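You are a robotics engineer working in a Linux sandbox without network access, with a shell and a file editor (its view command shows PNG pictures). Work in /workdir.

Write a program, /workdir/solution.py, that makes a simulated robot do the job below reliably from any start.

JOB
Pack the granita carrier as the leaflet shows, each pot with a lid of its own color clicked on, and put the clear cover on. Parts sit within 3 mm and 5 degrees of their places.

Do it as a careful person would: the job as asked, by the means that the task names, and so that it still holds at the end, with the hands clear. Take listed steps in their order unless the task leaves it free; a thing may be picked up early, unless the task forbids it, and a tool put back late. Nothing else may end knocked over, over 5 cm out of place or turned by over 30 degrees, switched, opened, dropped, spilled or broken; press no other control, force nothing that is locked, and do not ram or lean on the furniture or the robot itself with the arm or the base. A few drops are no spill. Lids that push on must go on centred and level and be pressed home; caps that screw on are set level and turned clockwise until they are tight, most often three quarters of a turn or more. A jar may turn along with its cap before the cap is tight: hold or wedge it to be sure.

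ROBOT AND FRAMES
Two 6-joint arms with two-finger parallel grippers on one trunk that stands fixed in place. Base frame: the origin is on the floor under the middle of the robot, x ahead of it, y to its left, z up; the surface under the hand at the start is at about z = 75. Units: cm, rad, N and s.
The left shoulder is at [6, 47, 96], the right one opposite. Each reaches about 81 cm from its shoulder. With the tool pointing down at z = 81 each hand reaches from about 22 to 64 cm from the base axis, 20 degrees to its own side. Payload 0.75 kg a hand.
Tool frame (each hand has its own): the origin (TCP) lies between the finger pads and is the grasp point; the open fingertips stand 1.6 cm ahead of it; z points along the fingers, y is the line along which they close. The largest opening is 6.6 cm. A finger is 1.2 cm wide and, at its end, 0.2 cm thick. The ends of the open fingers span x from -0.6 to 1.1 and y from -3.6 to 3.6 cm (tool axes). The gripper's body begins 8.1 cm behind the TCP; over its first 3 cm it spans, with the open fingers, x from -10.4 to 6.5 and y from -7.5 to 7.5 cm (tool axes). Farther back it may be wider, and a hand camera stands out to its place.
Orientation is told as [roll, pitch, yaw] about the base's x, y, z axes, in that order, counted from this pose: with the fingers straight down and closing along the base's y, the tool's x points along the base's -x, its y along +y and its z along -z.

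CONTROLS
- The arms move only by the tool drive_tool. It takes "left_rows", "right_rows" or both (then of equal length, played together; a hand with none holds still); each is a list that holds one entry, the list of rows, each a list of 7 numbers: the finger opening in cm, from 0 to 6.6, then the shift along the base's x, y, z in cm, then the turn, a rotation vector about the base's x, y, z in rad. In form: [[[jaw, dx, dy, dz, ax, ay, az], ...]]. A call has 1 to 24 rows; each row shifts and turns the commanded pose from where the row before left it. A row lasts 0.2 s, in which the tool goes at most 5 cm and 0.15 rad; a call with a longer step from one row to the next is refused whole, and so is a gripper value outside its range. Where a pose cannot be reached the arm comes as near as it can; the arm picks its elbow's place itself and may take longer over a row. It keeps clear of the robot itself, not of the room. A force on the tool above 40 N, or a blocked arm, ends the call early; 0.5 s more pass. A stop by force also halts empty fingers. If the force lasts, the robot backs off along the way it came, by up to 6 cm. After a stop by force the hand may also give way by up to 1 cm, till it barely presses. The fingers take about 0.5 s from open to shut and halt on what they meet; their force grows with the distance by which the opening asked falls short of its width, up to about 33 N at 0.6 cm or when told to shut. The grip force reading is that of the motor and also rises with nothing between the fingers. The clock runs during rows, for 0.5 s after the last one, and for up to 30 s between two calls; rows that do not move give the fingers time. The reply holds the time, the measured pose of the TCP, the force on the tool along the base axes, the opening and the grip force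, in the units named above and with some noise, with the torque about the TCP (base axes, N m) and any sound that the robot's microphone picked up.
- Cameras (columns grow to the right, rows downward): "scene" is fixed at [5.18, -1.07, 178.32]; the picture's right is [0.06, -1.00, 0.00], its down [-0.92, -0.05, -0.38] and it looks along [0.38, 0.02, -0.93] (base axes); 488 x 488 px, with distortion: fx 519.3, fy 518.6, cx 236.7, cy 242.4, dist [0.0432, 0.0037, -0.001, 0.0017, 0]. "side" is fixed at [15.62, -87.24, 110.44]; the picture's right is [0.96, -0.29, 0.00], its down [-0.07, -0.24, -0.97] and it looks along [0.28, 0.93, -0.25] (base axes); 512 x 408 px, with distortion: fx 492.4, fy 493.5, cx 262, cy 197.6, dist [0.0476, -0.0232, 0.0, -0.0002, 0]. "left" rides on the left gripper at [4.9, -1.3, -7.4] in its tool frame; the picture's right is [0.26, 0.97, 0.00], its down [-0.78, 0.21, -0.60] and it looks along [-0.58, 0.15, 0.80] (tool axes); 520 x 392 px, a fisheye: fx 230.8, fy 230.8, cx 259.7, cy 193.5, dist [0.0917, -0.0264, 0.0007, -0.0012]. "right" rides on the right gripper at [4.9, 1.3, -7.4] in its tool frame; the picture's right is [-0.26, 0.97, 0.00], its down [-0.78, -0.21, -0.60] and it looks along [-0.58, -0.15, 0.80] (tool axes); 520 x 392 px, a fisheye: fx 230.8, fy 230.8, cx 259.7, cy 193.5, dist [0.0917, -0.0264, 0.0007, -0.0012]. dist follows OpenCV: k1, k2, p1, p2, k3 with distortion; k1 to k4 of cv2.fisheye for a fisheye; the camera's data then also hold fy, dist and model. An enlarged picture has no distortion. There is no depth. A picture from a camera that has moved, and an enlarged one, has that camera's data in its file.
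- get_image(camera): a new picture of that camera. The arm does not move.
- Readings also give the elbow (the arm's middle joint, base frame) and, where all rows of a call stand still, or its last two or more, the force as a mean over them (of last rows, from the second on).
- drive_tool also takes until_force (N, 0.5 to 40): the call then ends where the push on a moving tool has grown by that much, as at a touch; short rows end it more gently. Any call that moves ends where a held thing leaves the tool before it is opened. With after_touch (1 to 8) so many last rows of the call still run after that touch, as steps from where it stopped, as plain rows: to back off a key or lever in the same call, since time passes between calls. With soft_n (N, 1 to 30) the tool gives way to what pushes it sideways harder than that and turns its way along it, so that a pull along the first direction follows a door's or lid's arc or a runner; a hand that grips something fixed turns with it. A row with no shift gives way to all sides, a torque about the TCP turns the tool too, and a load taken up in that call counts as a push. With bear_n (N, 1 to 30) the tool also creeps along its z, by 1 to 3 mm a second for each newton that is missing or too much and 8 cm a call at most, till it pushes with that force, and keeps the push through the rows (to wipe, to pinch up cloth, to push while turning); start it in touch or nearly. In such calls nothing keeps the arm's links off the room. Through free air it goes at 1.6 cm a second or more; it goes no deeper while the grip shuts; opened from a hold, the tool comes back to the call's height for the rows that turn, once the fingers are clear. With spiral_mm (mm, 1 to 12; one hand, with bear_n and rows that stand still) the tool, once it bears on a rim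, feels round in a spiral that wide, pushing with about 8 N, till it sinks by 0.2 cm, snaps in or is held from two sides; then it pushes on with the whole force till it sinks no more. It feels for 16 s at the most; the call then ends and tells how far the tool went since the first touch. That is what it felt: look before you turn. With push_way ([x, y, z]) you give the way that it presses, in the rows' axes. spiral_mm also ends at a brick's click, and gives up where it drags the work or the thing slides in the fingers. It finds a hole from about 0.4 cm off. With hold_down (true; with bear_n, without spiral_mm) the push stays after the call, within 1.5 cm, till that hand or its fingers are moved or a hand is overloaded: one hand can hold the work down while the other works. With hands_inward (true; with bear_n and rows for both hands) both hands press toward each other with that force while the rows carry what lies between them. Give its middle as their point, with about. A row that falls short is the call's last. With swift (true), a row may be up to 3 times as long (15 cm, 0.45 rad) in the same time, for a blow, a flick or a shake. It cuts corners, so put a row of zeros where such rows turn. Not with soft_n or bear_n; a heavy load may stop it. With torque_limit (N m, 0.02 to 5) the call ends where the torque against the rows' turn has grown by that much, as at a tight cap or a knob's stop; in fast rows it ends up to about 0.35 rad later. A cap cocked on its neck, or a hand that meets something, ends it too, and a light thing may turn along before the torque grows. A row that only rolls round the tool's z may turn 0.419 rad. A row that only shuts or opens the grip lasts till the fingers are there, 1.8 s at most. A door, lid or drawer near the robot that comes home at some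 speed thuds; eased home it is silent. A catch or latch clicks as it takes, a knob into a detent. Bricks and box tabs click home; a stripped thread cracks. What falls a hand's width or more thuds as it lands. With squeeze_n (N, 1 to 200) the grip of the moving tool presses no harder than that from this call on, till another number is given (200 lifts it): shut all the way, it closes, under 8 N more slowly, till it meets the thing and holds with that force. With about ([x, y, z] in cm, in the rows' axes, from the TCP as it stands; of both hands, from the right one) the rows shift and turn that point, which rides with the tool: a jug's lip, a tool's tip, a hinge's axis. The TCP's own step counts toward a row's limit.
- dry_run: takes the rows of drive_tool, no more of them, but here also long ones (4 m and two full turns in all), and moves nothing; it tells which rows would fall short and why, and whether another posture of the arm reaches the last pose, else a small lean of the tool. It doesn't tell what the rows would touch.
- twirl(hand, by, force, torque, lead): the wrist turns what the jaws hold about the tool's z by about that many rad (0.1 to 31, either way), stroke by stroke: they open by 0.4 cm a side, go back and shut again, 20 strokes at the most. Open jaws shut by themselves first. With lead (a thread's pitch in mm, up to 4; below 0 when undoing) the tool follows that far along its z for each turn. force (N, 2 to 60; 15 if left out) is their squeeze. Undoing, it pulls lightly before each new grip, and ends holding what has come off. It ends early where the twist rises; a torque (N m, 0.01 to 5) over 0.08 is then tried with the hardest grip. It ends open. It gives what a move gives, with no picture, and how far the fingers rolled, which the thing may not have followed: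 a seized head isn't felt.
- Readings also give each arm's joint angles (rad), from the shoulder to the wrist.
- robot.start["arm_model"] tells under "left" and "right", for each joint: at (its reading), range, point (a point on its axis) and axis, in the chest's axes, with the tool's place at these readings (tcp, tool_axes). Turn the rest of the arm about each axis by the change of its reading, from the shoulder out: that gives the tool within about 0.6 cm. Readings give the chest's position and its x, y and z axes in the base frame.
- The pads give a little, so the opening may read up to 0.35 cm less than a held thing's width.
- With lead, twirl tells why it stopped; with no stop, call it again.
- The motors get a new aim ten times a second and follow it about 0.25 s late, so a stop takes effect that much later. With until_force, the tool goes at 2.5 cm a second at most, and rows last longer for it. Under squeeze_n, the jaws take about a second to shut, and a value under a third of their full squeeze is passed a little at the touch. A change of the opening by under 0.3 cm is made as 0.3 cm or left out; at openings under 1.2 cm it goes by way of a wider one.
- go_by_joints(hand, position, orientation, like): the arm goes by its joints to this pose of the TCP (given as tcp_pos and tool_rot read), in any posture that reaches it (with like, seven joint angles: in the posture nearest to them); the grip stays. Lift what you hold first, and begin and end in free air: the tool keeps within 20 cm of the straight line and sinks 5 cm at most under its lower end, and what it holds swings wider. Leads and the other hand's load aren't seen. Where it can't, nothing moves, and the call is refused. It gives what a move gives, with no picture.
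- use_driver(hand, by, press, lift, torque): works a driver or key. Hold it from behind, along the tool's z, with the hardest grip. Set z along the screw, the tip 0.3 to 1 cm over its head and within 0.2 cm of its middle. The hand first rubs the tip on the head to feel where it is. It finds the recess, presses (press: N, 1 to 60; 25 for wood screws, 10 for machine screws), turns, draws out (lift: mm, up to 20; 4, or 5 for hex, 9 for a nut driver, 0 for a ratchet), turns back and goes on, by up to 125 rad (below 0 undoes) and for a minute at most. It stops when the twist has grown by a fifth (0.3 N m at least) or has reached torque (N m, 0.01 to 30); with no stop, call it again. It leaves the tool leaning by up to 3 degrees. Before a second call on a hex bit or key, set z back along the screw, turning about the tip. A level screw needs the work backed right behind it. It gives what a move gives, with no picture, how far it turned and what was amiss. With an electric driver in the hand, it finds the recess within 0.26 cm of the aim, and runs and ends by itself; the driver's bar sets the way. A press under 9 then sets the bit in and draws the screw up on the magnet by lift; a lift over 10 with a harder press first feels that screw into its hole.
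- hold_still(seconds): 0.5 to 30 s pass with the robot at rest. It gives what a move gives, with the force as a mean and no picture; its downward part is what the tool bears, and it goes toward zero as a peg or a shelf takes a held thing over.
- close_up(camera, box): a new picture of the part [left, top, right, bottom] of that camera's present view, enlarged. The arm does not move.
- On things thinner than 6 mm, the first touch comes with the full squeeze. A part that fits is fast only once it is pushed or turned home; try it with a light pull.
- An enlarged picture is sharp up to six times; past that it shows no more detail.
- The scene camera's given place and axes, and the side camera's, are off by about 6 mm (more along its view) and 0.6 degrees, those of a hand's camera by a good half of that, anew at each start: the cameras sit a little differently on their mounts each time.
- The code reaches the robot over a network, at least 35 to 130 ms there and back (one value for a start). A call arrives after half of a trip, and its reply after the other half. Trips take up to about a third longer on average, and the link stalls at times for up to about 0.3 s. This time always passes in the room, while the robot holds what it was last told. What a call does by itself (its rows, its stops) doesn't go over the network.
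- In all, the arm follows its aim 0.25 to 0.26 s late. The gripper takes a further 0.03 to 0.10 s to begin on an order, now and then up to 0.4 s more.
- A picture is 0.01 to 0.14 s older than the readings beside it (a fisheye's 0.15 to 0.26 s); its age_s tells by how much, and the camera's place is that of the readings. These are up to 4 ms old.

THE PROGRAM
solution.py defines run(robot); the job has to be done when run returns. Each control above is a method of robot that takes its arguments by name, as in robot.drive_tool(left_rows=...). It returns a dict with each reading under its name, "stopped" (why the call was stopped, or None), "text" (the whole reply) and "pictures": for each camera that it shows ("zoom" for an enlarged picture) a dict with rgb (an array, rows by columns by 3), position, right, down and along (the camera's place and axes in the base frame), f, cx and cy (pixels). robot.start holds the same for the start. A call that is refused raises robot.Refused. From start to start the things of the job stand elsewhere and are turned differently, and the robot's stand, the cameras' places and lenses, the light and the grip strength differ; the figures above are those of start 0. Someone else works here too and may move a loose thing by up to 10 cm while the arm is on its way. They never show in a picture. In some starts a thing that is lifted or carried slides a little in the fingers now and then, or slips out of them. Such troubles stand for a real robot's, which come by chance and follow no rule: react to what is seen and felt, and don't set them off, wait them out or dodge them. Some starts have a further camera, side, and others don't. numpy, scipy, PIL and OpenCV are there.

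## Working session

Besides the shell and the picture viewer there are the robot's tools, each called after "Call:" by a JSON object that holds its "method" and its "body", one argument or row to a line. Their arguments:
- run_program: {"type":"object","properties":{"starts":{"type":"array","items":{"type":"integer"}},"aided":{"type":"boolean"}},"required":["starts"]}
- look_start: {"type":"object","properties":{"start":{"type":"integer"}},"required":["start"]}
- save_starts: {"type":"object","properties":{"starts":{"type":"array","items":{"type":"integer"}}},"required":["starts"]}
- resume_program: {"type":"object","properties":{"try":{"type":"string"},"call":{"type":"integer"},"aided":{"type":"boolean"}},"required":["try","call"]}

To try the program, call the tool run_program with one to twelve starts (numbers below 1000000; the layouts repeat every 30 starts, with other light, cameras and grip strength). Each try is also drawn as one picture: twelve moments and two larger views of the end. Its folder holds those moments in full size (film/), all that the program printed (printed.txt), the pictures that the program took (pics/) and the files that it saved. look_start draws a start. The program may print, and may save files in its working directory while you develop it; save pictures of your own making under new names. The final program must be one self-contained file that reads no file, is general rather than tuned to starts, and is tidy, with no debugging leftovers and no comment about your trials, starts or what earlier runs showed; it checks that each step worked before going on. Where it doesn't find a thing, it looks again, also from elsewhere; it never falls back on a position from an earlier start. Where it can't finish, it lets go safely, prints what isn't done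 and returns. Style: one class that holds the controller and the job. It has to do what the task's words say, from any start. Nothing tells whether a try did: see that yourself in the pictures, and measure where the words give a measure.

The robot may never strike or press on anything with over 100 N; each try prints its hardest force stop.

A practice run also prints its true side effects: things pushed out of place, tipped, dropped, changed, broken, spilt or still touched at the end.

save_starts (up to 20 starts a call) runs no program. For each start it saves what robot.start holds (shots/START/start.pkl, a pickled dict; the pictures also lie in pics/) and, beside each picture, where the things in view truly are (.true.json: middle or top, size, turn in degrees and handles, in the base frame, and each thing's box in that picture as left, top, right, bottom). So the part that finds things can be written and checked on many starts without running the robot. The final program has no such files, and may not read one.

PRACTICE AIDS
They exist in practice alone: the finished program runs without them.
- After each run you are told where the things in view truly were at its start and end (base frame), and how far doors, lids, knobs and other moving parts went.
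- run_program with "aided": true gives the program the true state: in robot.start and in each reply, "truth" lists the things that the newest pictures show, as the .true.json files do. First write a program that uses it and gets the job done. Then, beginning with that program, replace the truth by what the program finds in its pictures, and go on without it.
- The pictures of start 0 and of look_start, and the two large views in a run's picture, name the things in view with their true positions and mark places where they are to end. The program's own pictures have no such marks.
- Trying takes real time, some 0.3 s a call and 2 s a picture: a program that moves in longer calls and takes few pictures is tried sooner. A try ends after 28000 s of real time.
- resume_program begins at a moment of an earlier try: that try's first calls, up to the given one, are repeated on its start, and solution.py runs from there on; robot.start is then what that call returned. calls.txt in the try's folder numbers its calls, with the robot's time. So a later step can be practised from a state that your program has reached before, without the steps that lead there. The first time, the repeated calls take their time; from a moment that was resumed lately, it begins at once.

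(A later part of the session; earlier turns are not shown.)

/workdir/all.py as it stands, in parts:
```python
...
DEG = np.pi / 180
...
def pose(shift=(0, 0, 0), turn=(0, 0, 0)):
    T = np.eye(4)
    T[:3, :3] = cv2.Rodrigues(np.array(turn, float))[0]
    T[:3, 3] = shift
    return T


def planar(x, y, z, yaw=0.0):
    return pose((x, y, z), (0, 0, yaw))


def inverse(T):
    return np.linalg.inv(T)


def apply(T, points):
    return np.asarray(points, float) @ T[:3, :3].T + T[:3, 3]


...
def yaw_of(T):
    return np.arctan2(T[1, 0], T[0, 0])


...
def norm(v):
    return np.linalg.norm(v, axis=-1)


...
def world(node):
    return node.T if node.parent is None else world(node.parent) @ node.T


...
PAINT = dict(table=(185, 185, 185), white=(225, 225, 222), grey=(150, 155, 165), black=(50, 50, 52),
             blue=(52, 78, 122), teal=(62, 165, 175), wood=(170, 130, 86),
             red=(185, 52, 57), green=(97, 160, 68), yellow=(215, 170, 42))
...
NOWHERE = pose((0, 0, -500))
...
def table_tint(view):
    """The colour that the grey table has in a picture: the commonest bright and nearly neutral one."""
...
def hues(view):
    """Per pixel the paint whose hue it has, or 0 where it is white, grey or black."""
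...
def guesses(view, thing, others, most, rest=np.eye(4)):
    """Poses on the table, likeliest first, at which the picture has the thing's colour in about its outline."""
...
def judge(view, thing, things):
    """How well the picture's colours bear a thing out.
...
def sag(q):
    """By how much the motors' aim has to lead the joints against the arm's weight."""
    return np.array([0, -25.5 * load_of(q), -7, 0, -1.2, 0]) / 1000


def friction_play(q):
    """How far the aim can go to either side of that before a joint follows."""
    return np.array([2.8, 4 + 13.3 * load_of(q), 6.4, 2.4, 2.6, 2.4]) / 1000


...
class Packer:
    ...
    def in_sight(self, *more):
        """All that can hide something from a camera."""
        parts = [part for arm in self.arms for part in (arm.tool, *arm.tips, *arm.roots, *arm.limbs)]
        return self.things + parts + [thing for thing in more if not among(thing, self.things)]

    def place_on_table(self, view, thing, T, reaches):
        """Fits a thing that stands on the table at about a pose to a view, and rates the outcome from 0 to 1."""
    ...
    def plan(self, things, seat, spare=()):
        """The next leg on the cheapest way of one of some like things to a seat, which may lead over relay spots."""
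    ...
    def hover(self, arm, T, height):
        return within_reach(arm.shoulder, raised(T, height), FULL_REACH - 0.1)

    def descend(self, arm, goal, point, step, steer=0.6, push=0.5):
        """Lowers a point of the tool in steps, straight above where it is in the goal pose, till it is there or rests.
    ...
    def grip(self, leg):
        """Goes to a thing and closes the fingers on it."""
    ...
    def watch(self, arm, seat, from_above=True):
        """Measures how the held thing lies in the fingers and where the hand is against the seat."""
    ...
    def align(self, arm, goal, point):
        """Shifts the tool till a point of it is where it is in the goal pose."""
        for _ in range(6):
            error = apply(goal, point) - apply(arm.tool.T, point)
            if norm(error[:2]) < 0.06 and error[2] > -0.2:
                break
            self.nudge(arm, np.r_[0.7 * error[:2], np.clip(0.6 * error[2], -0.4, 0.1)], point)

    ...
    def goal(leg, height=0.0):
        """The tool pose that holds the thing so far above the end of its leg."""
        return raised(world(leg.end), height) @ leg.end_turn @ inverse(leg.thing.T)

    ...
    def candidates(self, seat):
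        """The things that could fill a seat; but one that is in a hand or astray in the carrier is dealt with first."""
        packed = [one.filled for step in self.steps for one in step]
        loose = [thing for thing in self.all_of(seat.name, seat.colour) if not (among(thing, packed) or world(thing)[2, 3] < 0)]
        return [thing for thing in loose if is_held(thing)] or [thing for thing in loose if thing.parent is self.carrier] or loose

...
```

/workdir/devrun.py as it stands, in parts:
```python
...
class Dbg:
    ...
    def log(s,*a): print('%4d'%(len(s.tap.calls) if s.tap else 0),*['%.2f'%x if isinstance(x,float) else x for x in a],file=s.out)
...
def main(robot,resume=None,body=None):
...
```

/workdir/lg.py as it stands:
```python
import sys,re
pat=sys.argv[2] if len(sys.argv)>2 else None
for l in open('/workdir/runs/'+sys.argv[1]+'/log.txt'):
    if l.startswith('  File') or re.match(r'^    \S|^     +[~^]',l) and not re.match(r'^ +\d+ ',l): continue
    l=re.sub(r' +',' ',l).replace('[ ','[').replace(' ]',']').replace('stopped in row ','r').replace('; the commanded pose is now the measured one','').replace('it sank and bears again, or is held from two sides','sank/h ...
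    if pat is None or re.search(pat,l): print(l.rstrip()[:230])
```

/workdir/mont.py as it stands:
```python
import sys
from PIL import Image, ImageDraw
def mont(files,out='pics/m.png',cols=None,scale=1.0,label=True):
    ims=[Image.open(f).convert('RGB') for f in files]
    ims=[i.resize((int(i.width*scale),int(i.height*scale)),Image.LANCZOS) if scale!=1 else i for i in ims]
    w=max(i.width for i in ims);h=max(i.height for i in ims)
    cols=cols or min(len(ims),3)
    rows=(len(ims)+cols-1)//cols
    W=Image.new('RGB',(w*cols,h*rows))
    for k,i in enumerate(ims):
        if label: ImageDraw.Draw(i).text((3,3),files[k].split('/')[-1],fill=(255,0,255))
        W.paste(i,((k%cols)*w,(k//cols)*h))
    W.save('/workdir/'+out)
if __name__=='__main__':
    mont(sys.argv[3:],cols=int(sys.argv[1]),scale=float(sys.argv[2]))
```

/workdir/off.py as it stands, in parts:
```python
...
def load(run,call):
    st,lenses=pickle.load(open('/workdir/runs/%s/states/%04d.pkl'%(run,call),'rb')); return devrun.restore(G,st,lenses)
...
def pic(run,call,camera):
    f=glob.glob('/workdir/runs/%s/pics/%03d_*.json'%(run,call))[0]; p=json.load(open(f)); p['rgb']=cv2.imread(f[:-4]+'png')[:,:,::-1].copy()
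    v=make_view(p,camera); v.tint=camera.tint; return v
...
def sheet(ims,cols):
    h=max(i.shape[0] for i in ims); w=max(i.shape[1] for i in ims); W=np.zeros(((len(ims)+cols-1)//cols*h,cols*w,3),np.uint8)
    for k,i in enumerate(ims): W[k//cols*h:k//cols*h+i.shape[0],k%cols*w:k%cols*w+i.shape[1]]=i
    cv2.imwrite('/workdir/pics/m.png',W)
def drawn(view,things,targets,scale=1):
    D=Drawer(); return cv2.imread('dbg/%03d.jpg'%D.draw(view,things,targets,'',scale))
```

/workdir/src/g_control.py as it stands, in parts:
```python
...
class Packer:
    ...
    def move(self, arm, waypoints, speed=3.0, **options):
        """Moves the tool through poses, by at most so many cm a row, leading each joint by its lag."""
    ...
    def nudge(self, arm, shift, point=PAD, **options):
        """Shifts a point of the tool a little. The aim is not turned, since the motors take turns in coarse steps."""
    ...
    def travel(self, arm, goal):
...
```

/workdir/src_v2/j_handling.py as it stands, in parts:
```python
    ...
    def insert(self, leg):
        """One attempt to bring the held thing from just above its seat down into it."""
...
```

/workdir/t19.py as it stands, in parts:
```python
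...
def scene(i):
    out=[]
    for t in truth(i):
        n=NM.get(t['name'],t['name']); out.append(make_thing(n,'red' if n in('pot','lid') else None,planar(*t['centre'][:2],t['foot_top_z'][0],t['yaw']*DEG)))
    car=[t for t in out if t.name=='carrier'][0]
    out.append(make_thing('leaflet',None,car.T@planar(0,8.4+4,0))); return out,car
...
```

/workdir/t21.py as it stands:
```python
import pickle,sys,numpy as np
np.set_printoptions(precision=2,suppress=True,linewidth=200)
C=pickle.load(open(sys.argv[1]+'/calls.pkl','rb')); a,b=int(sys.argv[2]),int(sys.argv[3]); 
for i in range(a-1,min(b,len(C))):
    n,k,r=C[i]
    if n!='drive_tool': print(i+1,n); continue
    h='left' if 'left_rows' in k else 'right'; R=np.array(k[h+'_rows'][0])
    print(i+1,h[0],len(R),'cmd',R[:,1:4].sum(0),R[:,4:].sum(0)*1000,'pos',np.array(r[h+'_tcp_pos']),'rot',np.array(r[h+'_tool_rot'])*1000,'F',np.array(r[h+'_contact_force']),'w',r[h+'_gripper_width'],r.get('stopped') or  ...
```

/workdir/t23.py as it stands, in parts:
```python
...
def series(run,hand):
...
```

View /workdir/pics/m.png

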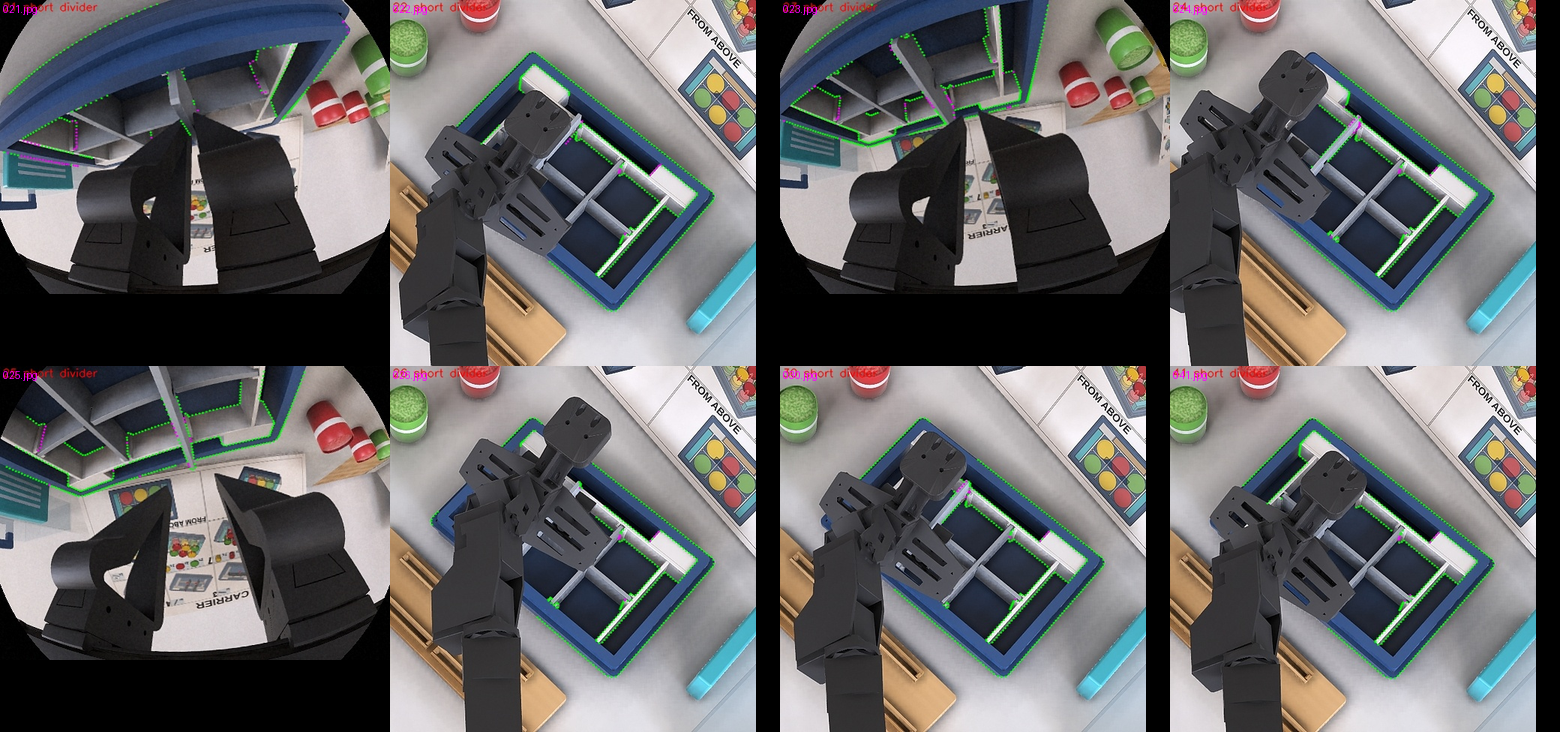

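```bash
cd /workdir && cat > t29.py <<'E'
import glob,re,sys
for d in sorted(glob.glob('runs/02[78]_*'))+sorted(glob.glob('runs/029_*')):
    out=[];cur=None
    for l in open(d+'/log.txt'):
        m=re.match(r' *(\d+) leg (.*?) (left|right) ([\d.]+) ([\d.]+)',l)
        if m:
            cur=m[2]
            if re.search(sys.argv[1],cur): out.append('| %s%d'%(m[3][0],float(m[4])))
        elif cur and re.search(sys.argv[1],cur):
            m=re.match(r' *(\d+) (down|part way|RESULT) \[(.*?)\]',l)
            if m:
                v=[float(x) for x in m[3].split()]; out.append({'down':'%.0f'%v[2]+('(%.1f,%.1f)'%(v[0],v[1]) if v[2]>5 else ''),'part way':'pw','RESULT':'R%.0f'%v[2]}[m[2]])
    print(d[5:8],d[14:],' '.join(out)[:200])
E
python3 t29.py divider; cat t24.py | head -20; python3 t21.py runs/027_start2 168 180 | cut -c1-130
```

```text
027 0 | r22 0 R-2 | r22 -1 R1 | l37 29(2.5,0.4) 31(0.4,-1.4) -0 R-0
027 1 | r22 -1 R-0 | r15 0 R0 | l37 -0 R-5
027 2 | r45 -1 R-1 | r30 1 R1 | r37 31(2.9,-1.3) 28(0.3,0.3) 29(2.3,-1.4) | r38 3 R1
027 3 | l30 0 R-2 | l37 30(1.5,-0.4) -0 R3 R0 | l22 -1 R-0
027 4 | r37 -1 R-0 | r30 6(2.1,0.3) pw R7 R-1 | r37 31(0.1,1.9) 0 R0
027 6 | r15 -1 R-1 | r7 -1 R-0 | r7 1 R1
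028 0 | r22 1 R-0 | r22 -0 R0 | l30 29(0.7,-0.2) 31(1.3,0.6) 38(1.8,-2.0) | l30 32(1.1,-0.5) 2 R3 R-4
028 1 | r22 -0 R0 | r15 -0 R0 | l37 -0 R3 R1
028 10 | r15 27(1.4,0.3) -1 R-1 | r7 -1 R-0 | r7 -1 R0
028 11 | r22 -2 R-1 | r22 -1 R0 | l22 -2 R1
028 12 | r30 -0 R-2 | r22 -1 R2 R2 | r45 -1 R10 R-0
028 13 | r22 0 R0 | r22 25(1.1,-0.2) -0 R1 R-0 | l30 7(0.6,-0.9) pw R-0
028 16 | r30 29(1.1,-0.3) 0 R-1 | r22 -0 R-0 | r30 0 R-0
028 2 | r45 -0 R-1 | r30 1 R1 | r37 22(-0.3,1.0) pw R19 R22 R6 R20 | r45 21(0.9,0.0) pw 11(3.3,-0.9) pw R12 R7 R5 R5 | r37 15(-2.0,4.8) pw R11 R10 R-1
028 5 | r7 -1 R0 | r0 13(0.3,0.9) pw R11 R19 R2 R2 | r7 -1 R-1
028 7 | r0 -0 R1 | r0 -1 R0 | r7 1 R2
028 8 | l30 -1 R-1 | r30 0 R-0 | l22 9(2.0,-0.2) pw R11 R-1
028 9 
from t23 import *
S=series(sys.argv[1],sys.argv[2]); a,b=int(sys.argv[3]),int(sys.argv[4]); side=1 if sys.argv[2]=='left' else -1; sh=np.array([6,47.*side,96])
np.set_printoptions(precision=1,suppress=True,linewidth=200,formatter={'float':lambda x:'%6.1f'%x})
for p,s in zip(S,S[1:]):
    if a<=s[0]<=b: print(int(s[0]),'dq',(s[1:7]-p[1:7])*1000,'lag',s[7:13],'move',gap(forward(sh,p[1:7]),forward(sh,s[1:7]))[:3]*10,'F',s[20:23])
168 r 3 cmd [-0.02  0.61  1.46] [ 50.41 -67.4   23.94] pos [55.09 -2.63 83.45] rot [ -30. -716.  119.] F [15.6 20.4 -6.8] w 0.3  
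169 r 2 cmd [ 0.23 -0.4  -0.34] [-0. -0. -0.] pos [55.13 -2.86 83.08] rot [ -30. -716.  120.] F [15.4 19.3 -5.2] w 0.3  
170 r 2 cmd [-0.38  0.25 -0.63] [-0. -0. -0.] pos [54.96 -2.76 83.  ] rot [ -23. -723.  113.] F [12.9 15.8 -3.4] w 0.3  
171 r 2 cmd [ 0.29 -0.28 -0.01] [-0. -0. -0.] pos [55.06 -2.93 82.78] rot [ -23. -721.  115.] F [14.2 17.9 -4.6] w 0.3  
172 r 2 cmd [-0.36  0.25 -0.61] [-0. -0. -0.] pos [55.1  -2.93 82.73] rot [ -18. -728.  108.] F [10.3 11.9 -0.9] w 0.3  
173 r 2 cmd [0.02 0.21 0.06] [-0. -0. -0.] pos [54.88 -2.67 82.82] rot [ -19. -727.  115.] F [ -8.9 -10.6  -1.1] w 0.3  
174 r 2 cmd [ 0.4 -0.3  0.4] [-0. -0. -0.] pos [55.04 -2.84 82.81] rot [ -25. -722.  122.] F [-6.6 -7.6 -2.4] w 0.3  
175 r 2 cmd [-0.45  0.08 -0.84] [-0. -0. -0.] pos [55.12 -2.92 82.69] rot [ -12. -733.  105.] F [10.7 13.3 -0.4] w 0.3  
176 r 2 cmd [-0.13  0.01 -0.51] [-0. -0. -0.] pos [55.18 -2.92 82.6 ] rot [  -9. -740.  103.] F [7.2 6.7 0.3] w 0.3  
177 r 2 cmd [-0.15  0.02 -0.47] [-0. -0. -0.] pos [55.21 -2.92 82.55] rot [  -2. -745.   94.] F [7.9 7.4 4.3] w 0.3  
178 r 2 cmd [-0.1   0.07 -0.2 ] [-0. -0. -0.] pos [55.21 -2.92 82.55] rot [   0. -745.   94.] F [3.1 2.6 4.6] w 0.3  
179 r 2 cmd [-0.1   0.08 -0.16] [-0. -0. -0.] pos [55.22 -2.93 82.53] rot [   0. -749.   91.] F [7.7 7.1 3.2] w 0.3  
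180 r 2 cmd [0.05 0.26 0.23] [-0. -0. -0.] pos [55.22 -2.91 82.48] rot [  -2. -749.   94.] F [ -8.9 -15.    3.4] w 0.3  
```

```bash
cd /workdir && grep -H "part way" runs/02[78]*/log.txt | sed 's/runs.//; s/.log.txt//; s/  */ /g' | cut -c1-100; python3 lg.py 028_start8 | awk '$1>=872 && $1<=908' | cut -c1-170;  python3 lg.py 028_start9 | sed -n '1,4p;20,24p' | cut -c1-100
```

```text
027_start4: 148 part way [ 1.72 -0.03 5.53 2. -3.02 -0.28]
028_start13: 225 part way [ 1.19 -1.03 7.83 -2.25 -4.6 -0.08]
028_start2: 187 part way [-0.88 -0.57 21.13 3.27 -2.77 0.02]
028_start2: 269 part way [ 4.1 0.22 24.19 -2.87 -3. 0.73]
028_start2: 293 part way [ 1.87 -1.19 10.11 4.04 -2.29 -1.92]
028_start2: 386 part way [-2.3 3.19 15.5 0.94 -1.25 4.46]
028_start5: 146 part way [ 1.49 0.56 13.96 0.6 -1.04 -0.74]
028_start8: 191 part way [ 2.03 0.58 9.7 -0.23 -2.88 0.2 ]
 882 down [0.49 1.06 0.12 1.04 -0.01 0.51] [2.9 3.3 5.8]
 886 obs [] share [0.49] n [171] fix [0.02 0.37 0.73 0.11 -0.07 -0.08] carri [-5.34 0.02 0. 0. -0. -0.29] w 1.96
 886 RESULT [4.59 1.2 -0.2 0.36 1.22 0.91] [55.4 -1.3 66.9 -0.2 56.4 -0.8 6.7 16.]
 886 show [125, 126]
 886 PACK step 6 call 886 t 1323
 886 leg cover left 45.00 10.95 [52.56 2.74 78.2]
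 891 obs [127] share [0.38 0.87] n [18 61] fix [0.02 -0. 0.43 0.22 0.08 0.01] carri [0.02 -0.37 -0. 0. -0. -0.67] cover [3.63 0.04 -0. -0.21 -0. 0.07] w 3.36
 893 obs [128] share [0.46 0.77] n [16 56] fix [0.08 0.15 1.52 0.21 -0.07 0.] carri [2.48 -1.04 0. -0. -0. 0.14] cover [2.21 -0.07 -0. 0.69 0. -0.09] w 3.36
 893 FAILED the rack seems to have been moved
 898 seek carrier 0.30 [0. 0.] 0.00
 899 seek carrier 0.30 [0. 0.] 0.00
 901 seek carrier 0.30 [0. 0.] 0.00
 903 seek carrier 0.30 [0. 0.] 0.00
 906 seek carrier 0.30 [0. 0.] 0.00
 908 seek carrier 0.30 [0. 0.] 0.00
 908 FAILED the carrier and the leaflet are not both to be found
 0 PACK step 0 call 0 t 36
 12 seek carrier 0.30 [0. 0.] 0.00
 13 seek rack 0.90 [36.74 -15.43] -91.33
 18 seek leaflet 0.30 [0. 0.] 0.00
 34 seek yellow lid 0.92 [39.68 14.14] -0.00
 36 seek carrier 0.30 [0. 0.] 0.00
 41 seek leaflet 0.30 [0. 0.] 0.00
 43 seek carrier 0.30 [0. 0.] 0.00
 45 seek leaflet 0.30 [0. 0.] 0.00
```

```bash
cd /workdir && python3 lg.py 028_start9 'seek' | sed -n '22,34p' | cut -c1-70;  ls runs/028_start9/pics | grep -v json | tr '\n' ' ' | cut -c1-400; python3 mont.py 3 0.9 runs/028_start9/pics/012_scene.png runs/028_start9/pics/055_*.png runs/028_start8/dbg/126.jpg runs/028_start8/pics/897_*.png runs/028_start8/dbg/128.jpg runs/028_start8/dbg/125.jpg
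```

```text
 43 seek carrier 0.30 [0. 0.] 0.00
 45 seek leaflet 0.30 [0. 0.] 0.00
 48 seek carrier 0.43 [53.51 -12.28] -96.14
 49 seek leaflet 0.30 [0. 0.] 0.00
 54 seek leaflet 0.64 [66.09 -15.21] -80.76
000_left.png 000_right.png 000_scene.png 000_side.png 004_zoom.png 006_zoom.png 010_zoom.png 012_zoom.png 013_scene.png 014_zoom.png 015_zoom.png 016_zoom.png 017_zoom.png 019_zoom.png 020_zoom.png 021_zoom.png 022_zoom.png 023_zoom.png 024_zoom.png 025_zoom.png 026_zoom.png 028_zoom.png 029_zoom.png 030_zoom.png 031_zoom.png 032_zoom.png 033_zoom.png 034_zoom.png 036_zoom.png 037_zoom.png 038_zooTraceback (most recent call last):
  File "/workdir/mont.py", line 15, in <module>
    mont(sys.argv[3:],cols=int(sys.argv[1]),scale=float(sys.argv[2]))
    ~~~~^^^^^^^^^^^^^^^^^^^^^^^^^^^^^^^^^^^^^^^^^^^^^^^^^^^^^^^^^^^^^
  File "/workdir/mont.py", line 4, in mont
    ims=[Image.open(f).convert('RGB') for f in files]
         ~~~~~~~~~~^^^
    fp = builtins.open(filename, "rb")
FileNotFoundError: [Errno 2] No such file or directory: 'runs/028_start9/pics/012_scene.png'
```

```bash
cd /workdir && python3 mont.py 3 0.8 runs/028_start9/pics/013_scene.png runs/028_start9/pics/014_zoom.png runs/028_start8/dbg/126.jpg runs/028_start8/pics/89[78]_scene.png runs/028_start8/dbg/128.jpg runs/028_start8/dbg/125.jpg
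```

```text
Traceback (most recent call last):
  File "/workdir/mont.py", line 15, in <module>
    mont(sys.argv[3:],cols=int(sys.argv[1]),scale=float(sys.argv[2]))
    ~~~~^^^^^^^^^^^^^^^^^^^^^^^^^^^^^^^^^^^^^^^^^^^^^^^^^^^^^^^^^^^^^
  File "/workdir/mont.py", line 4, in mont
    ims=[Image.open(f).convert('RGB') for f in files]
         ~~~~~~~~~~^^^
FileNotFoundError: [Errno 2] No such file or directory: 'runs/028_start8/pics/89[78]_scene.png'
```

View /workdir/pics/m.png

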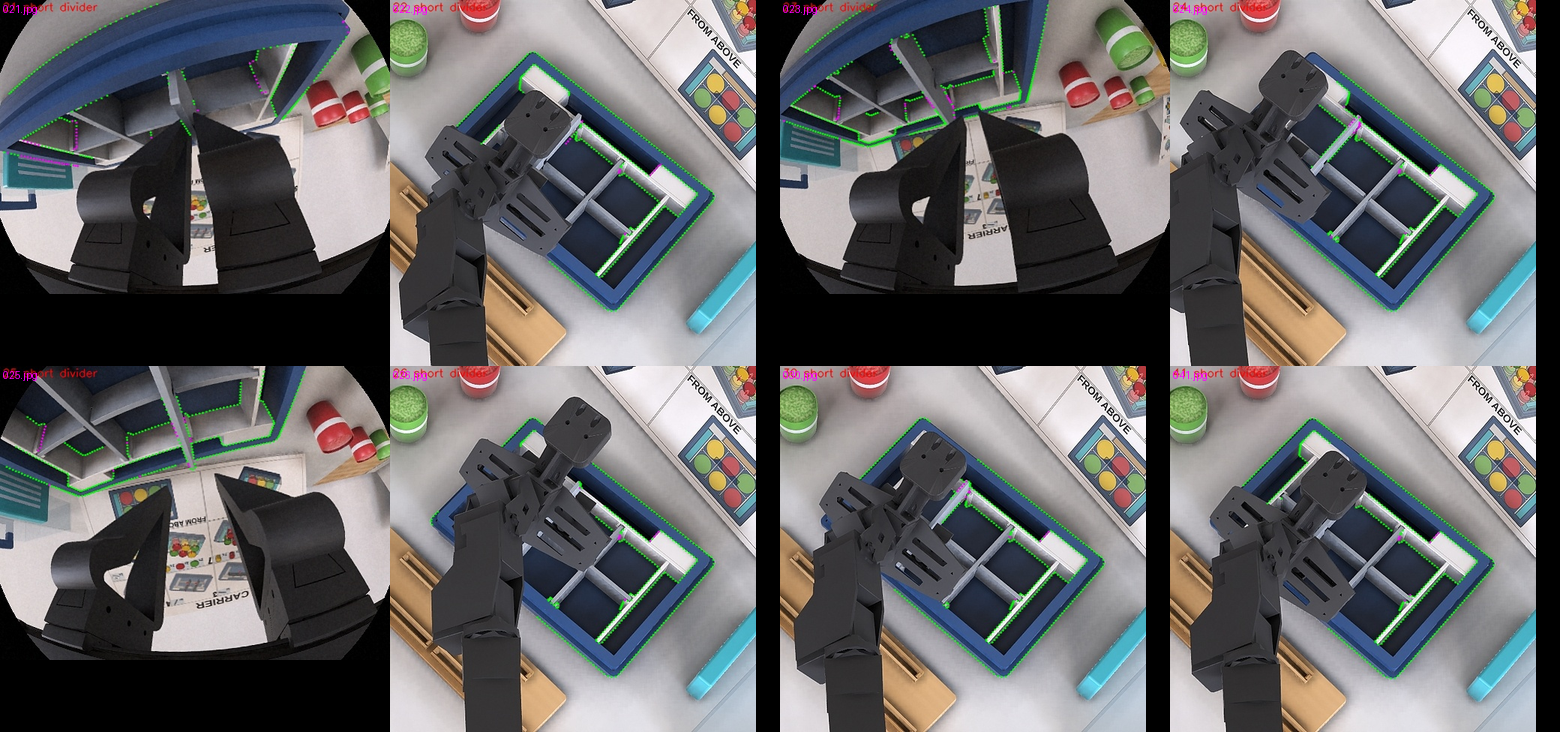

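```bash
cd /workdir && python3 mont.py 3 0.8 runs/028_start9/pics/013_scene.png runs/028_start9/pics/014_zoom.png runs/028_start8/dbg/126.jpg $(ls runs/028_start8/pics/89*_scene.png | head -1) runs/028_start8/dbg/128.jpg runs/028_start8/dbg/125.jpg && echo ok
```

```text
okls: cannot access 'runs/028_start8/pics/89*_scene.png': No such file or directory
```

View /workdir/pics/m.png

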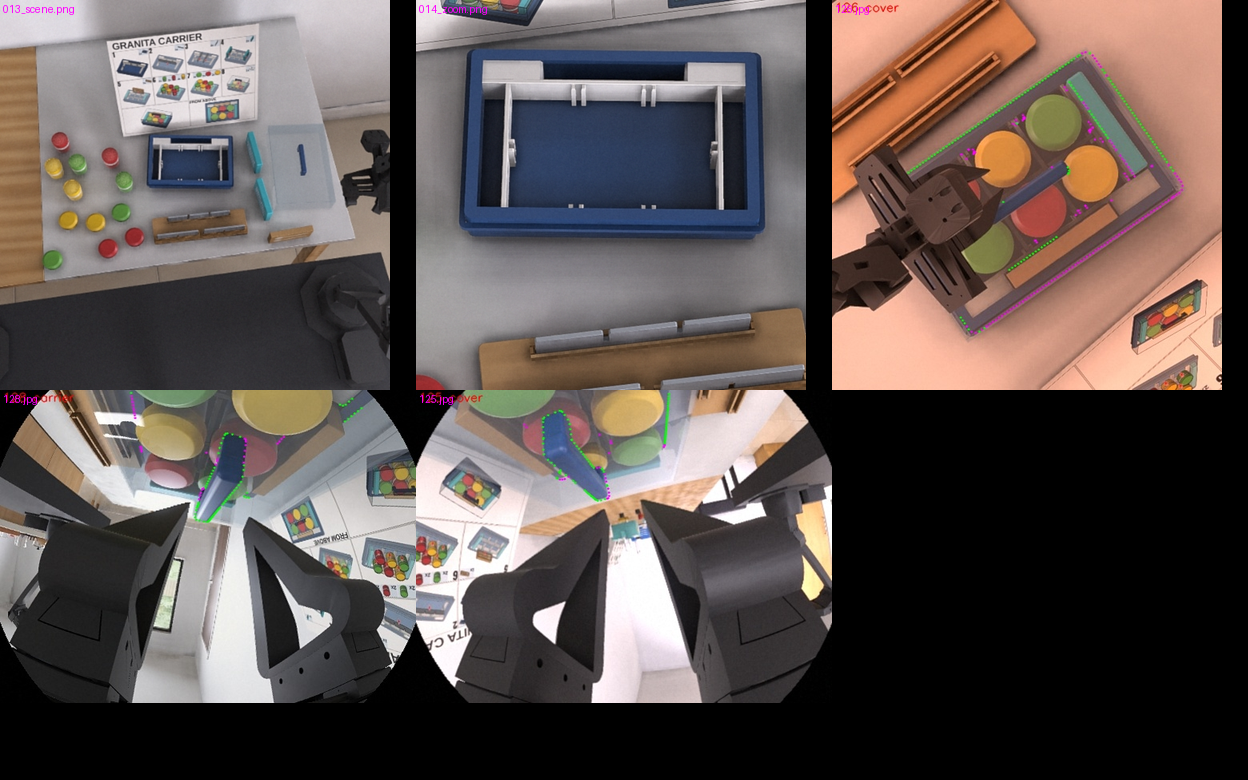

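```bash
cd /workdir && python3 - <<'E'
from off import *
P=load('028_start9',0); v=pic('028_start9',13,P.scene); v.tint=P.scene.tint=table_tint(v); print(v.tint)
for a in P.arms: a.tool.T=NOWHERE; a.limbs=[]
z=pic('028_start9',14,P.scene)
for T in guesses(v,P.carrier,P.in_sight(),5):
    r=P.place_on_table(v,P.carrier,T,(6,3)); a=(T[:2,3],round(yaw_of(T)/DEG),'->',r.T[:2,3],round(yaw_of(r.T)/DEG),round(r.rating,2)); r2=P.place_on_table(z,P.carrier,r.T,(20,10,5,3)); print(*a,r2.T[:2,3],round(yaw_of(r2.T)/DEG),r2.rating,judge(z,P.carrier,P.in_sight()))
    if len(a) and 'im' not in globals(): im=drawn(z,P.in_sight(),[P.carrier])
P.carrier.T=planar(54.3,-15.4,75,-99*DEG); r2=P.place_on_table(z,P.carrier,P.carrier.T,(20,10,5,3)); print(r2.T[:2,3],r2.rating)
H=lambda v:np.array(list(PAINT.values()),np.uint8)[hues(v)][:,:,::-1]
sheet([H(v),im,drawn(z,P.in_sight(),[P.carrier])],3)
E
```

```text
[145. 141. 141.]
[ 50.4 -14.8] 82 -> [ 49.74 -14.75] 81 0.33 [ 49.67 -14.8 ] 81 0.2877327077999054 namespace(match=np.float64(0.7402464065708418), spill=np.float64(0.07452725250278086), visible=np.float64(1.0), shown=np.float64(78162.5283946358))
[ 50.4 -14.8] -98 -> [ 49.79 -14.75] -99 0.17 [ 49.69 -14.8 ] -99 0.1333455607662794 namespace(match=np.float64(0.6384451544195953), spill=np.float64(0.3129610115911486), visible=np.float64(1.0), shown=np.float64(75312.76099046475))
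[60.  -6.4] 23 -> [59.72 -6.83] 24 0.04 [59.71 -6.76] 24 0.01854845213469181 namespace(match=np.float64(0.5582232893157263), spill=np.float64(0.4763779527559055), visible=np.float64(0.8214990138067061), shown=np.float64(55940.7844424069))
[60.  -6.4] -158 -> [59.69 -6.81] -156 0.03 [59.63 -7.03] -157 0.014188204866891208 namespace(match=np.float64(0.5460992907801419), spill=np.float64(0.5074906367041199), visible=np.float64(0.831041257367387), shown=np.float64(56150.51569276299))
[ 50.  -27.6] 90 -> [ 48.23 -27.19] 84 0.04 [ 47.72 -27.12] 81 0.08024487377537466 namespace(match=np.float64(0.5619967793880838), spill=np.float64(0.2391304347826087), visible=np.float64(0.6506024096385542), shown=np.float64(50061.98757055284))
[ 50.  -27.6] -90 -> [ 48.81 -27.05] -93 0.02 [ 47.88 -26.55] -99 0.03104097421307418 namespace(match=np.float64(0.4948124501197127), spill=np.float64(0.43201376936316693), visible=np.float64(0.6668440659925492), shown=np.float64(50032.279766000735))
[ 54.48 -15.55] 0.9051486287592602
```

View /workdir/pics/m.png

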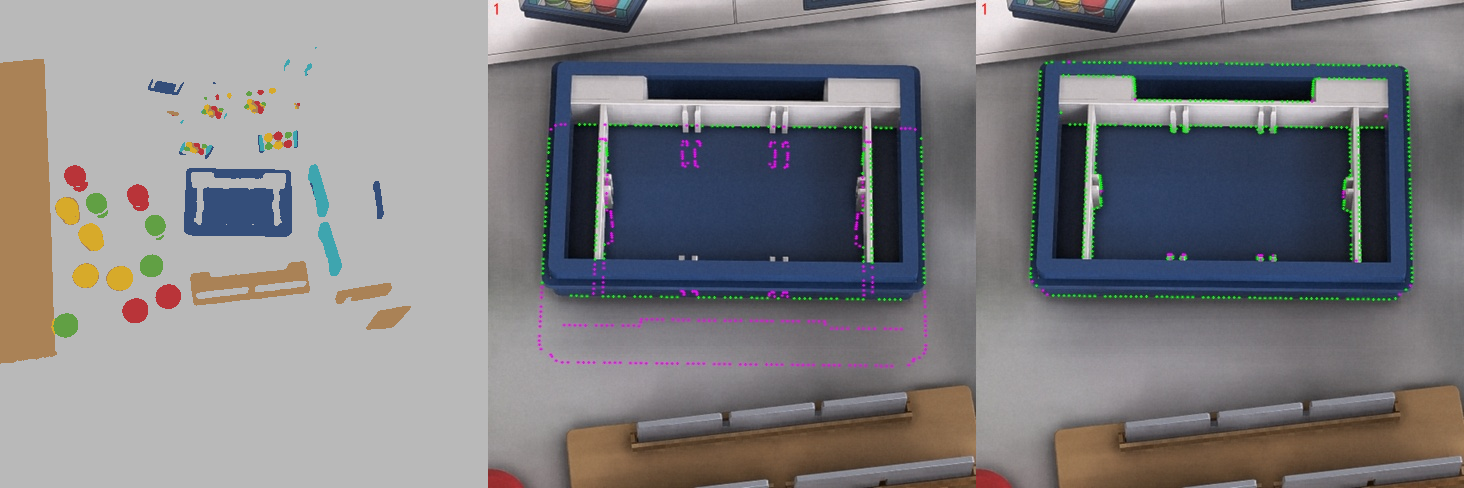

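```bash
cd /workdir && python3 - <<'E'
import glob,re,collections
R=collections.defaultdict(list)
for f in glob.glob('runs/02[78]*/log.txt'):
    if 'start9' in f: continue
    for l in open(f):
        m=re.match(r' *\d+ seek (.*?) ([\d.]+) \[',l)
        if m and float(m[2])>.3: R[m[1]].append(float(m[2]))
print({k:sorted(v)[:3] for k,v in R.items()})
E
f(){ python3 lg.py 028_start$1 | awk "\$1>=$2 && \$1<=$3" | grep -v PACK | sed 's/fix \[[^]]*\]//' | cut -c1-135; echo; }; f 11 545 566; f 11 756 760; f 7 719 723; f 0 642 650; f 5 578 590
```

```text
{'carrier': [0.64, 0.76, 0.79], 'rack': [0.57, 0.76, 0.77], 'leaflet': [0.76, 0.98, 0.98], 'freezer pack': [0.65, 0.65, 0.69], 'cover': [0.76, 0.85, 0.86], 'spoon packet': [0.71, 0.76, 0.76], 'red pot': [0.59, 0.6, 0.77], 'green pot': [0.66, 0.74, 0.74], 'yellow pot': [0.49, 0.59, 0.68], 'red lid': [0.57, 0.59, 0.68], 'green lid': [0.53, 0.58, 0.6], 'yellow lid': [0.49, 0.51, 0.6]}
 545 centred [-0.19 -0.27 -2.74]
 547 leg red lid left 37.50 7.28 [53.71 -1.35 80.85]
 549 obs [82] share [0.97] n [37]  lid [-1.14 -0.15 -0. 0. -0. 0.] w 6.60
 549 FAILED the rack seems to have been moved
 554 leg red lid left 37.50 7.38 [53.71 -1.35 80.85]
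 557 obs [83] share [0.95] n [38]  lid [-0.89 -0.85 -0. 0. 0. 0.] w 6.60
 559 obs [84] share [0.02] n [1]  lid [1.33 2.53 -0. -0. 0. 0.] w 6.60
 559 FAILED the red lid is not where it was
 565 seek red lid 0.96 [32.39 30.27] 0.00
 565 leg red lid right 37.50 8.56 [53.71 -1.35 80.85]

 756 gripped [0.05 -0.1 -0.05] 5.27
 759 obs [111] share [0.91 0.32 0.85] n [31 45 22]  lid [-0.28 -0.4 -0.14 -0.51 0.08 -0.] carri [-2.67 -0.77 0. -0. 0. 2.17] pot [0.86 
 759 FAILED the yellow lid or its place is not where it should be

 722 obs [104] share [0.81 0.35 0.91] n [30 31 32]  lid [0.3 -0.07 -0.03 -0.05 -0.29 -0.] carri [-1.46 -1.61 -0. 0. 0. 1.96] pot [-0.47
 722 FAILED the yellow lid or its place is not where it should be

 644 obs [90] share [0.98] n [41]  lid [19.54 -3.42 -0. -0. 0. -0.] w 6.57
 646 obs [91] share [0.] n [0]  lid [0. 0. 0. 0. 0. -0.] w 6.57
 646 FAILED the green lid is not where it was

 580 gripped [-0.17 -0. -0.13] 4.52
 581 STOP r6 (right hand): the held thing left the tool
 582 FAILED the yellow pot has slipped out
 587 seek yellow pot 0.90 [36.98 9.95] 0.00
 587 leg yellow pot right 45.00 8.91 [52.43 -7.84 76.]
 590 obs [85] share [0.97] n [36]  pot [-1.83 -0.86 -0. 0. -0. -0.] w 6.55
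```

```bash
cd /workdir && cat t23.py | head -24; cat > t30.py <<'E'
from t23 import *
import glob
np.set_printoptions(precision=2,suppress=True,linewidth=200)
for d in sorted(glob.glob('runs/02[78]_*'))[::2]:
  for hand in('left','right'):
    S=series(d.split('/')[1],hand) if 0 else series(d,hand); R=[[] for _ in range(6)]
    for a,b,c in zip(S,S[1:],S[2:]):
        d1,d2=(b[1:7]-a[1:7])*1000,(c[1:7]-b[1:7])*1000
        if abs(d2).max()>25 or abs(d1).max()>25 or c[0]-a[0]>2: continue
        for j in range(6):
            if d1[j]*d2[j]<0 and min(abs(d1[j]),abs(d2[j]))>1.0: R[j].append(np.sign(d2[j])*(c[7+j]-b[7+j])/2/friction_play(c[1:7])[j]/1000)
    print(d[5:8],d[14:],hand[0],' '.join('%4.2f/%4.2f(%d)'%(np.median(r),np.subtract(*np.percentile(r,[75,25])),len(r)) if len(r)>2 else '-' for r in R))
E
python3 t30.py 2>&1 | tail -20
```

```text
import pickle,sys,glob,numpy as np,cv2
src=''.join(open(f).read() for f in sorted(glob.glob('/workdir/src/*.py'))); G={}; exec(src,G); globals().update(G)
np.set_printoptions(precision=2,suppress=True,linewidth=200)
def series(run,hand):
    C=pickle.load(open('runs/%s/calls.pkl'%run,'rb')); side=1 if hand=='left' else -1; sh=np.array([6,47.*side,96]); aim=None; out=[]
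    for i,(n,k,r) in enumerate(C):
        if hand+'_tcp_pos' not in r: continue
        q=np.delete(r[hand+'_joint angles'],2)*[-side,1,1,-side,1,-side]; T=Packer.read_pose(r,hand)
        for _ in range(2):
            J=jacobian(sh,q)*LEVER[:,None]; e=gap(forward(sh,q),T)*LEVER; q=q+np.linalg.solve(J.T@J+.5*np.eye(6),J.T@e)
        if n=='go_by_joints' and k['hand']==hand:
            aim=pose(k['position']); aim[:3,:3]=Rotation.from_euler('xyz',k['orientation']).as_matrix()@np.diag([-1,1,-1])
        elif n=='drive_tool' and hand+'_rows' in k and aim is not None:
            for row in k[hand+'_rows'][0]: aim=nudged(aim,np.array(row[1:]))
            if r['stopped']: aim=forward(sh,q)
        else: continue
        J=jacobian(sh,q); w=np.r_[np.array(r[hand+'_contact_force'])/100,r[hand+'_ft_torque']]
        out.append(np.r_[i+1,q,(joints_for(sh,aim)-q)*1000,-J.T@w,r[hand+'_gripper_width'],r[hand+'_contact_force']])
    return np.array(out)
def scatter(x,y,title,w=330,h=260,c=None):
    im=np.full((h,w,3),255,np.uint8); lo=np.percentile([x,y],.3,axis=1); hi=np.percentile([x,y],99.7,axis=1)
    X=10+(x-lo[0])/(hi[0]-lo[0])*(w-20); Y=h-10-(y-lo[1])/(hi[1]-lo[1])*(h-35)
    for k,(a,b) in enumerate(zip(X,Y)): cv2.circle(im,(int(a),int(b)),1,(0,0,0) if c is None else tuple(int(v) for v in c[k]),-1)
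    cv2.putText(im,'%s x[%.0f,%.0f] y[%.2f,%.2f]'%(title,lo[0],hi[0],lo[1],hi[1]),(5,14),0,.42,(0,0,0),1,cv2.LINE_AA); cv2.rectangle(im,(0,0),(w-1,h-1),(0,0,0)); return im
Traceback (most recent call last):
  File "/workdir/t30.py", line 6, in <module>
    S=series(d.split('/')[1],hand) if 0 else series(d,hand); R=[[] for _ in range(6)]
                                             ~~~~~~^^^^^^^^
  File "/workdir/t23.py", line 5, in series
    C=pickle.load(open('runs/%s/calls.pkl'%run,'rb')); side=1 if hand=='left' else -1; sh=np.array([6,47.*side,96]); aim=None; out=[]
                  ~~~~^^^^^^^^^^^^^^^^^^^^^^^^^^^^^^
FileNotFoundError: [Errno 2] No such file or directory: 'runs/runs/027_start0/calls.pkl'
```

```bash
cd /workdir && sed -i "s/ if 0 else series(d,hand)//" t30.py && python3 t30.py 2>&1 | tail -20
```

```text
027 0 l 0.84/0.17(3) 0.09/0.21(16) 0.87/0.68(37) -0.10/0.90(24) 0.32/1.45(28) 0.05/1.70(22)
027 0 r 0.83/0.21(25) -0.05/0.26(8) 0.90/1.17(26) -0.24/0.95(17) 0.90/1.89(16) 0.24/1.10(25)
027 2 l - - - - - -
027 2 r 0.77/0.22(20) -0.07/0.27(11) 0.93/1.28(25) -0.19/0.79(16) 0.26/1.40(18) 0.33/0.87(26)
027 4 l 0.83/0.20(17) 0.01/0.27(5) 1.05/0.35(16) -0.42/0.98(14) 0.46/1.08(16) 0.84/0.50(18)
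027 4 r 0.94/0.15(20) -0.05/0.20(15) 0.83/0.81(89) -0.21/1.30(73) 0.68/1.35(77) 0.07/1.05(93)
028 0 l 1.03/0.09(8) 0.08/0.33(18) 0.94/0.54(56) -0.21/1.05(45) 0.65/1.04(56) 0.01/1.06(63)
028 0 r 0.78/0.20(49) -0.01/0.22(15) 0.88/0.32(42) -0.27/1.33(25) 1.16/0.75(42) 0.83/1.54(50)
028 10 l 0.81/0.09(8) - 1.02/0.50(19) 0.03/1.10(21) 0.93/1.14(16) 0.62/1.48(22)
028 10 r 0.77/0.22(60) -0.04/0.16(9) 0.87/0.68(68) -0.38/0.46(34) 0.40/1.15(63) 0.54/1.16(83)
028 12 l 0.86/0.21(17) -0.05/0.21(7) 1.04/1.10(24) 0.03/1.35(39) 0.57/1.43(33) 0.37/1.37(40)
028 12 r 0.93/0.10(14) -0.01/0.28(22) 0.71/1.29(67) -0.40/1.35(31) 0.64/1.49(37) 0.41/0.90(40)
028 16 l 0.88/0.32(7) 0.09/0.16(5) 1.22/0.63(19) 0.20/1.14(19) 0.77/1.61(13) 0.40/1.05(19)
028 16 r 0.81/0.35(62) 0.20/0.28(19) 0.97/0.82(72) -0.08/0.97(58) 0.74/1.48(69) 0.26/1.45(98)
028 5 l 0.72/0.46(4) 0.17/0.08(4) 1.28/0.40(16) -1.02/1.10(10) -0.19/1.15(18) -0.21/1.58(17)
028 5 r 0.78/0.51(7) 0.12/0.26(11) 0.88/0.46(80) -0.25/0.53(50) 0.94/0.96(63) 0.24/1.21(66)
028 8 l 0.76/0.28(68) 0.08/0.29(17) 1.02/1.35(55) -0.37/0.62(57) 0.50/1.57(46) 0.64/1.64(88)
028 8 r 0.86/0.09(5) 0.21/0.32(7) 0.81/1.26(19) -0.37/0.41(14) 0.00/0.93(18) 0.48/0.97(13)
```

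```bash
cd /workdir && python3 t24.py 027_start2 right 168 179 | sed 's/  */ /g' | cut -c1-150; python3 -c "
from off import *
q=np.array([0.73,0.6,1.0,0,0.6,0]); P=load('027_start2',153); print(friction_play(q)*1000,sag(q)*1000)"
```

```text
168 dq [ 4.8 -15.9 74.2 -70.0 -87.5 75.0] lag [ 1.1 -46.7 11.4 -11.4 -12.0 9.5] move [ -0.1 2.4 -6.5] F [ 15.6 20.4 -6.8]
169 dq [ -3.3 -1.4 15.8 -7.2 -13.7 8.5] lag [ -3.3 -47.8 12.4 -10.1 -13.9 6.2] move [ 0.4 -2.3 -3.7] F [ 15.4 19.3 -5.2]
170 dq [ 4.1 -3.5 12.9 -14.6 -9.5 23.1] lag [ 0.7 -37.7 8.4 -8.6 -11.0 5.5] move [ -1.7 1.0 -0.8] F [ 12.9 15.8 -3.4]
171 dq [ -4.0 0.4 6.2 0.4 -7.8 -1.7] lag [ -2.6 -39.2 4.9 -7.2 -8.9 1.4] move [ 1.0 -1.7 -2.2] F [ 14.2 17.9 -4.6]
172 dq [ 0.6 -0.0 5.1 -12.2 -6.3 16.8] lag [ 4.6 -31.3 5.9 -7.2 -8.0 5.5] move [ 0.4 -0.0 -0.5] F [ 10.3 11.9 -0.9]
173 dq [ 4.9 -0.9 -1.8 3.3 2.0 -5.2] lag [ 1.8 -23.6 -7.8 -5.4 -2.3 4.5] move [ -2.2 2.6 0.9] F [ -8.9 -10.6 -1.1]
174 dq [ -4.7 1.0 -3.9 9.0 2.4 -16.6] lag [ -2.6 -29.5 -8.2 -5.0 -3.4 3.5] move [ 1.6 -1.7 -0.1] F [ -6.6 -7.6 -2.4]
175 dq [ -0.5 -2.1 13.6 -20.6 -14.5 32.5] lag [ 4.9 -24.5 2.1 -5.0 -4.4 3.4] move [ 0.8 -0.8 -1.2] F [ 10.7 13.3 -0.4]
176 dq [ 0.0 0.6 5.4 -12.6 -8.4 13.4] lag [ 6.9 -20.2 5.2 -2.4 -4.6 5.0] move [ 0.6 -0.0 -0.9] F [ 7.2 6.7 0.3]
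177 dq [ 0.3 0.0 4.1 -9.3 -5.4 15.5] lag [ 8.8 -15.7 9.1 -2.9 -6.9 4.1] move [ 0.3 -0.0 -0.5] F [ 7.9 7.4 4.3]
178 dq [ -0.5 -1.2 2.4 0.3 -3.1 0.0] lag [ 11.6 -11.6 7.9 -7.0 -5.3 10.5] move [ -0.0 0.0 -0.0] F [ 3.1 2.6 4.6]
179 dq [ 1.0 0.7 1.3 -8.2 -0.2 9.8] lag [ 12.8 -9.6 7.1 -1.8 -6.0 6.0] move [ 0.1 -0.1 -0.2] F [ 7.7 7.1 3.2]
[ 2.8  14.87  6.4   2.4   2.6   2.4 ] [  0.   -20.84  -7.     0.    -1.2    0.  ]
```

```bash
cd /workdir && cat > exp1.py <<'E'
import numpy as np
def body(G,P,D):
    globals().update({k:v for k,v in G.items() if k[0]!='_'})
    seat=[s for s in P.steps[P.done] if s.filled is None][0]
    leg=P.plan(P.candidates(seat),seat); arm,thing=leg.arm,leg.thing
    P.grip(leg); P.move(arm,[P.hover(arm,arm.tool.T,3.5)],.8); P.travel(arm,P.hover(arm,P.goal(leg),6)); P.watch(arm,seat)
    rng=np.random.default_rng(1); T0=thing.T.copy(); H=seat.depth+1.3; foot=thing.T[:3,3]
    def old():
        P.move(arm,[P.goal(leg,H+.7)],1.); P.align(arm,P.goal(leg,H+.2),foot)
    def two():
        P.move(arm,[P.goal(leg,H+1.4),P.goal(leg,H+.7)],.36); P.align(arm,P.goal(leg,H+.2),foot)
    def mono(k=1):
        g=P.goal(leg); out=(g[:3,3]-arm.shoulder)*[1,1,0]; out/=norm(out); way=out+np.cross([0,0,.7*k],out)
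        P.move(arm,[pose(-.7*way)@P.goal(leg,H+1.5),pose(-.3*way)@P.goal(leg,H+.9)],.42)
        for _ in range(6):
            e=apply(P.goal(leg,H+.2),foot)-apply(arm.tool.T,foot)
            if norm(e[:2])<.06 and e[2]>-.2: break
            P.nudge(arm,np.r_[.65*e[:2],np.clip(.5*e[2],-.4,0 if e[2]<.15 else .1)],foot)
    for rep in range(6):
        pert=pose(rng.normal(0,.1,3),rng.normal(0,1.2*DEG,3))
        for f in (old,two,mono):
            thing.T=T0; P.move(arm,[P.goal(leg,H+2.5)],1.); P.move(arm,[P.goal(leg,H+1.2)],1.)
            thing.T=T0@pert; foot=thing.T[:3,3]; n=len(D.tap.calls); f(); n=len(D.tap.calls)-n; E=[]
            for h in (0,-.2,-.4,-.6):
                P.descend(arm,P.goal(leg,H+h),foot,.16); e=gap(np.eye(4),inverse(world(seat)@leg.end_turn)@world(thing)); E.append(e)
            E=np.array(E)*[10,10,10,57.3,57.3,57.3]
            D.log('TRIAL',f.__name__,n,'along %.1f across %.1f roll %.1f pitch %.1f yaw %.1f'%tuple(abs(E).max(0)[[0,1,3,4,5]]))
E
cat > tr.py <<'E'
import sys,re,numpy as np,collections
for run in sys.argv[1:]:
    R=collections.defaultdict(list)
    for l in open('runs/%s/log.txt'%run):
        if 'TRIAL' in l: w=l.split(); R[w[2]].append([float(w[3])]+[float(x) for x in w[5::2]])
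    for k,v in R.items(): v=np.array(v); print(run,k,'n,along,across,roll,pitch,yaw mean',v.mean(0).round(1),'max',v.max(0))
E
cat > solution.py <<'E'
import sys; sys.path.insert(0,'/workdir')
import devrun,exp1
def run(robot): devrun.main(robot,resume='/workdir/runs/028_start2/states/0154.pkl',body=exp1.body)
E
ls runs/028_start0/states | head -6
```

```text
0000.pkl
0065.pkl
0105.pkl
0108.pkl
0152.pkl
0212.pkl
```

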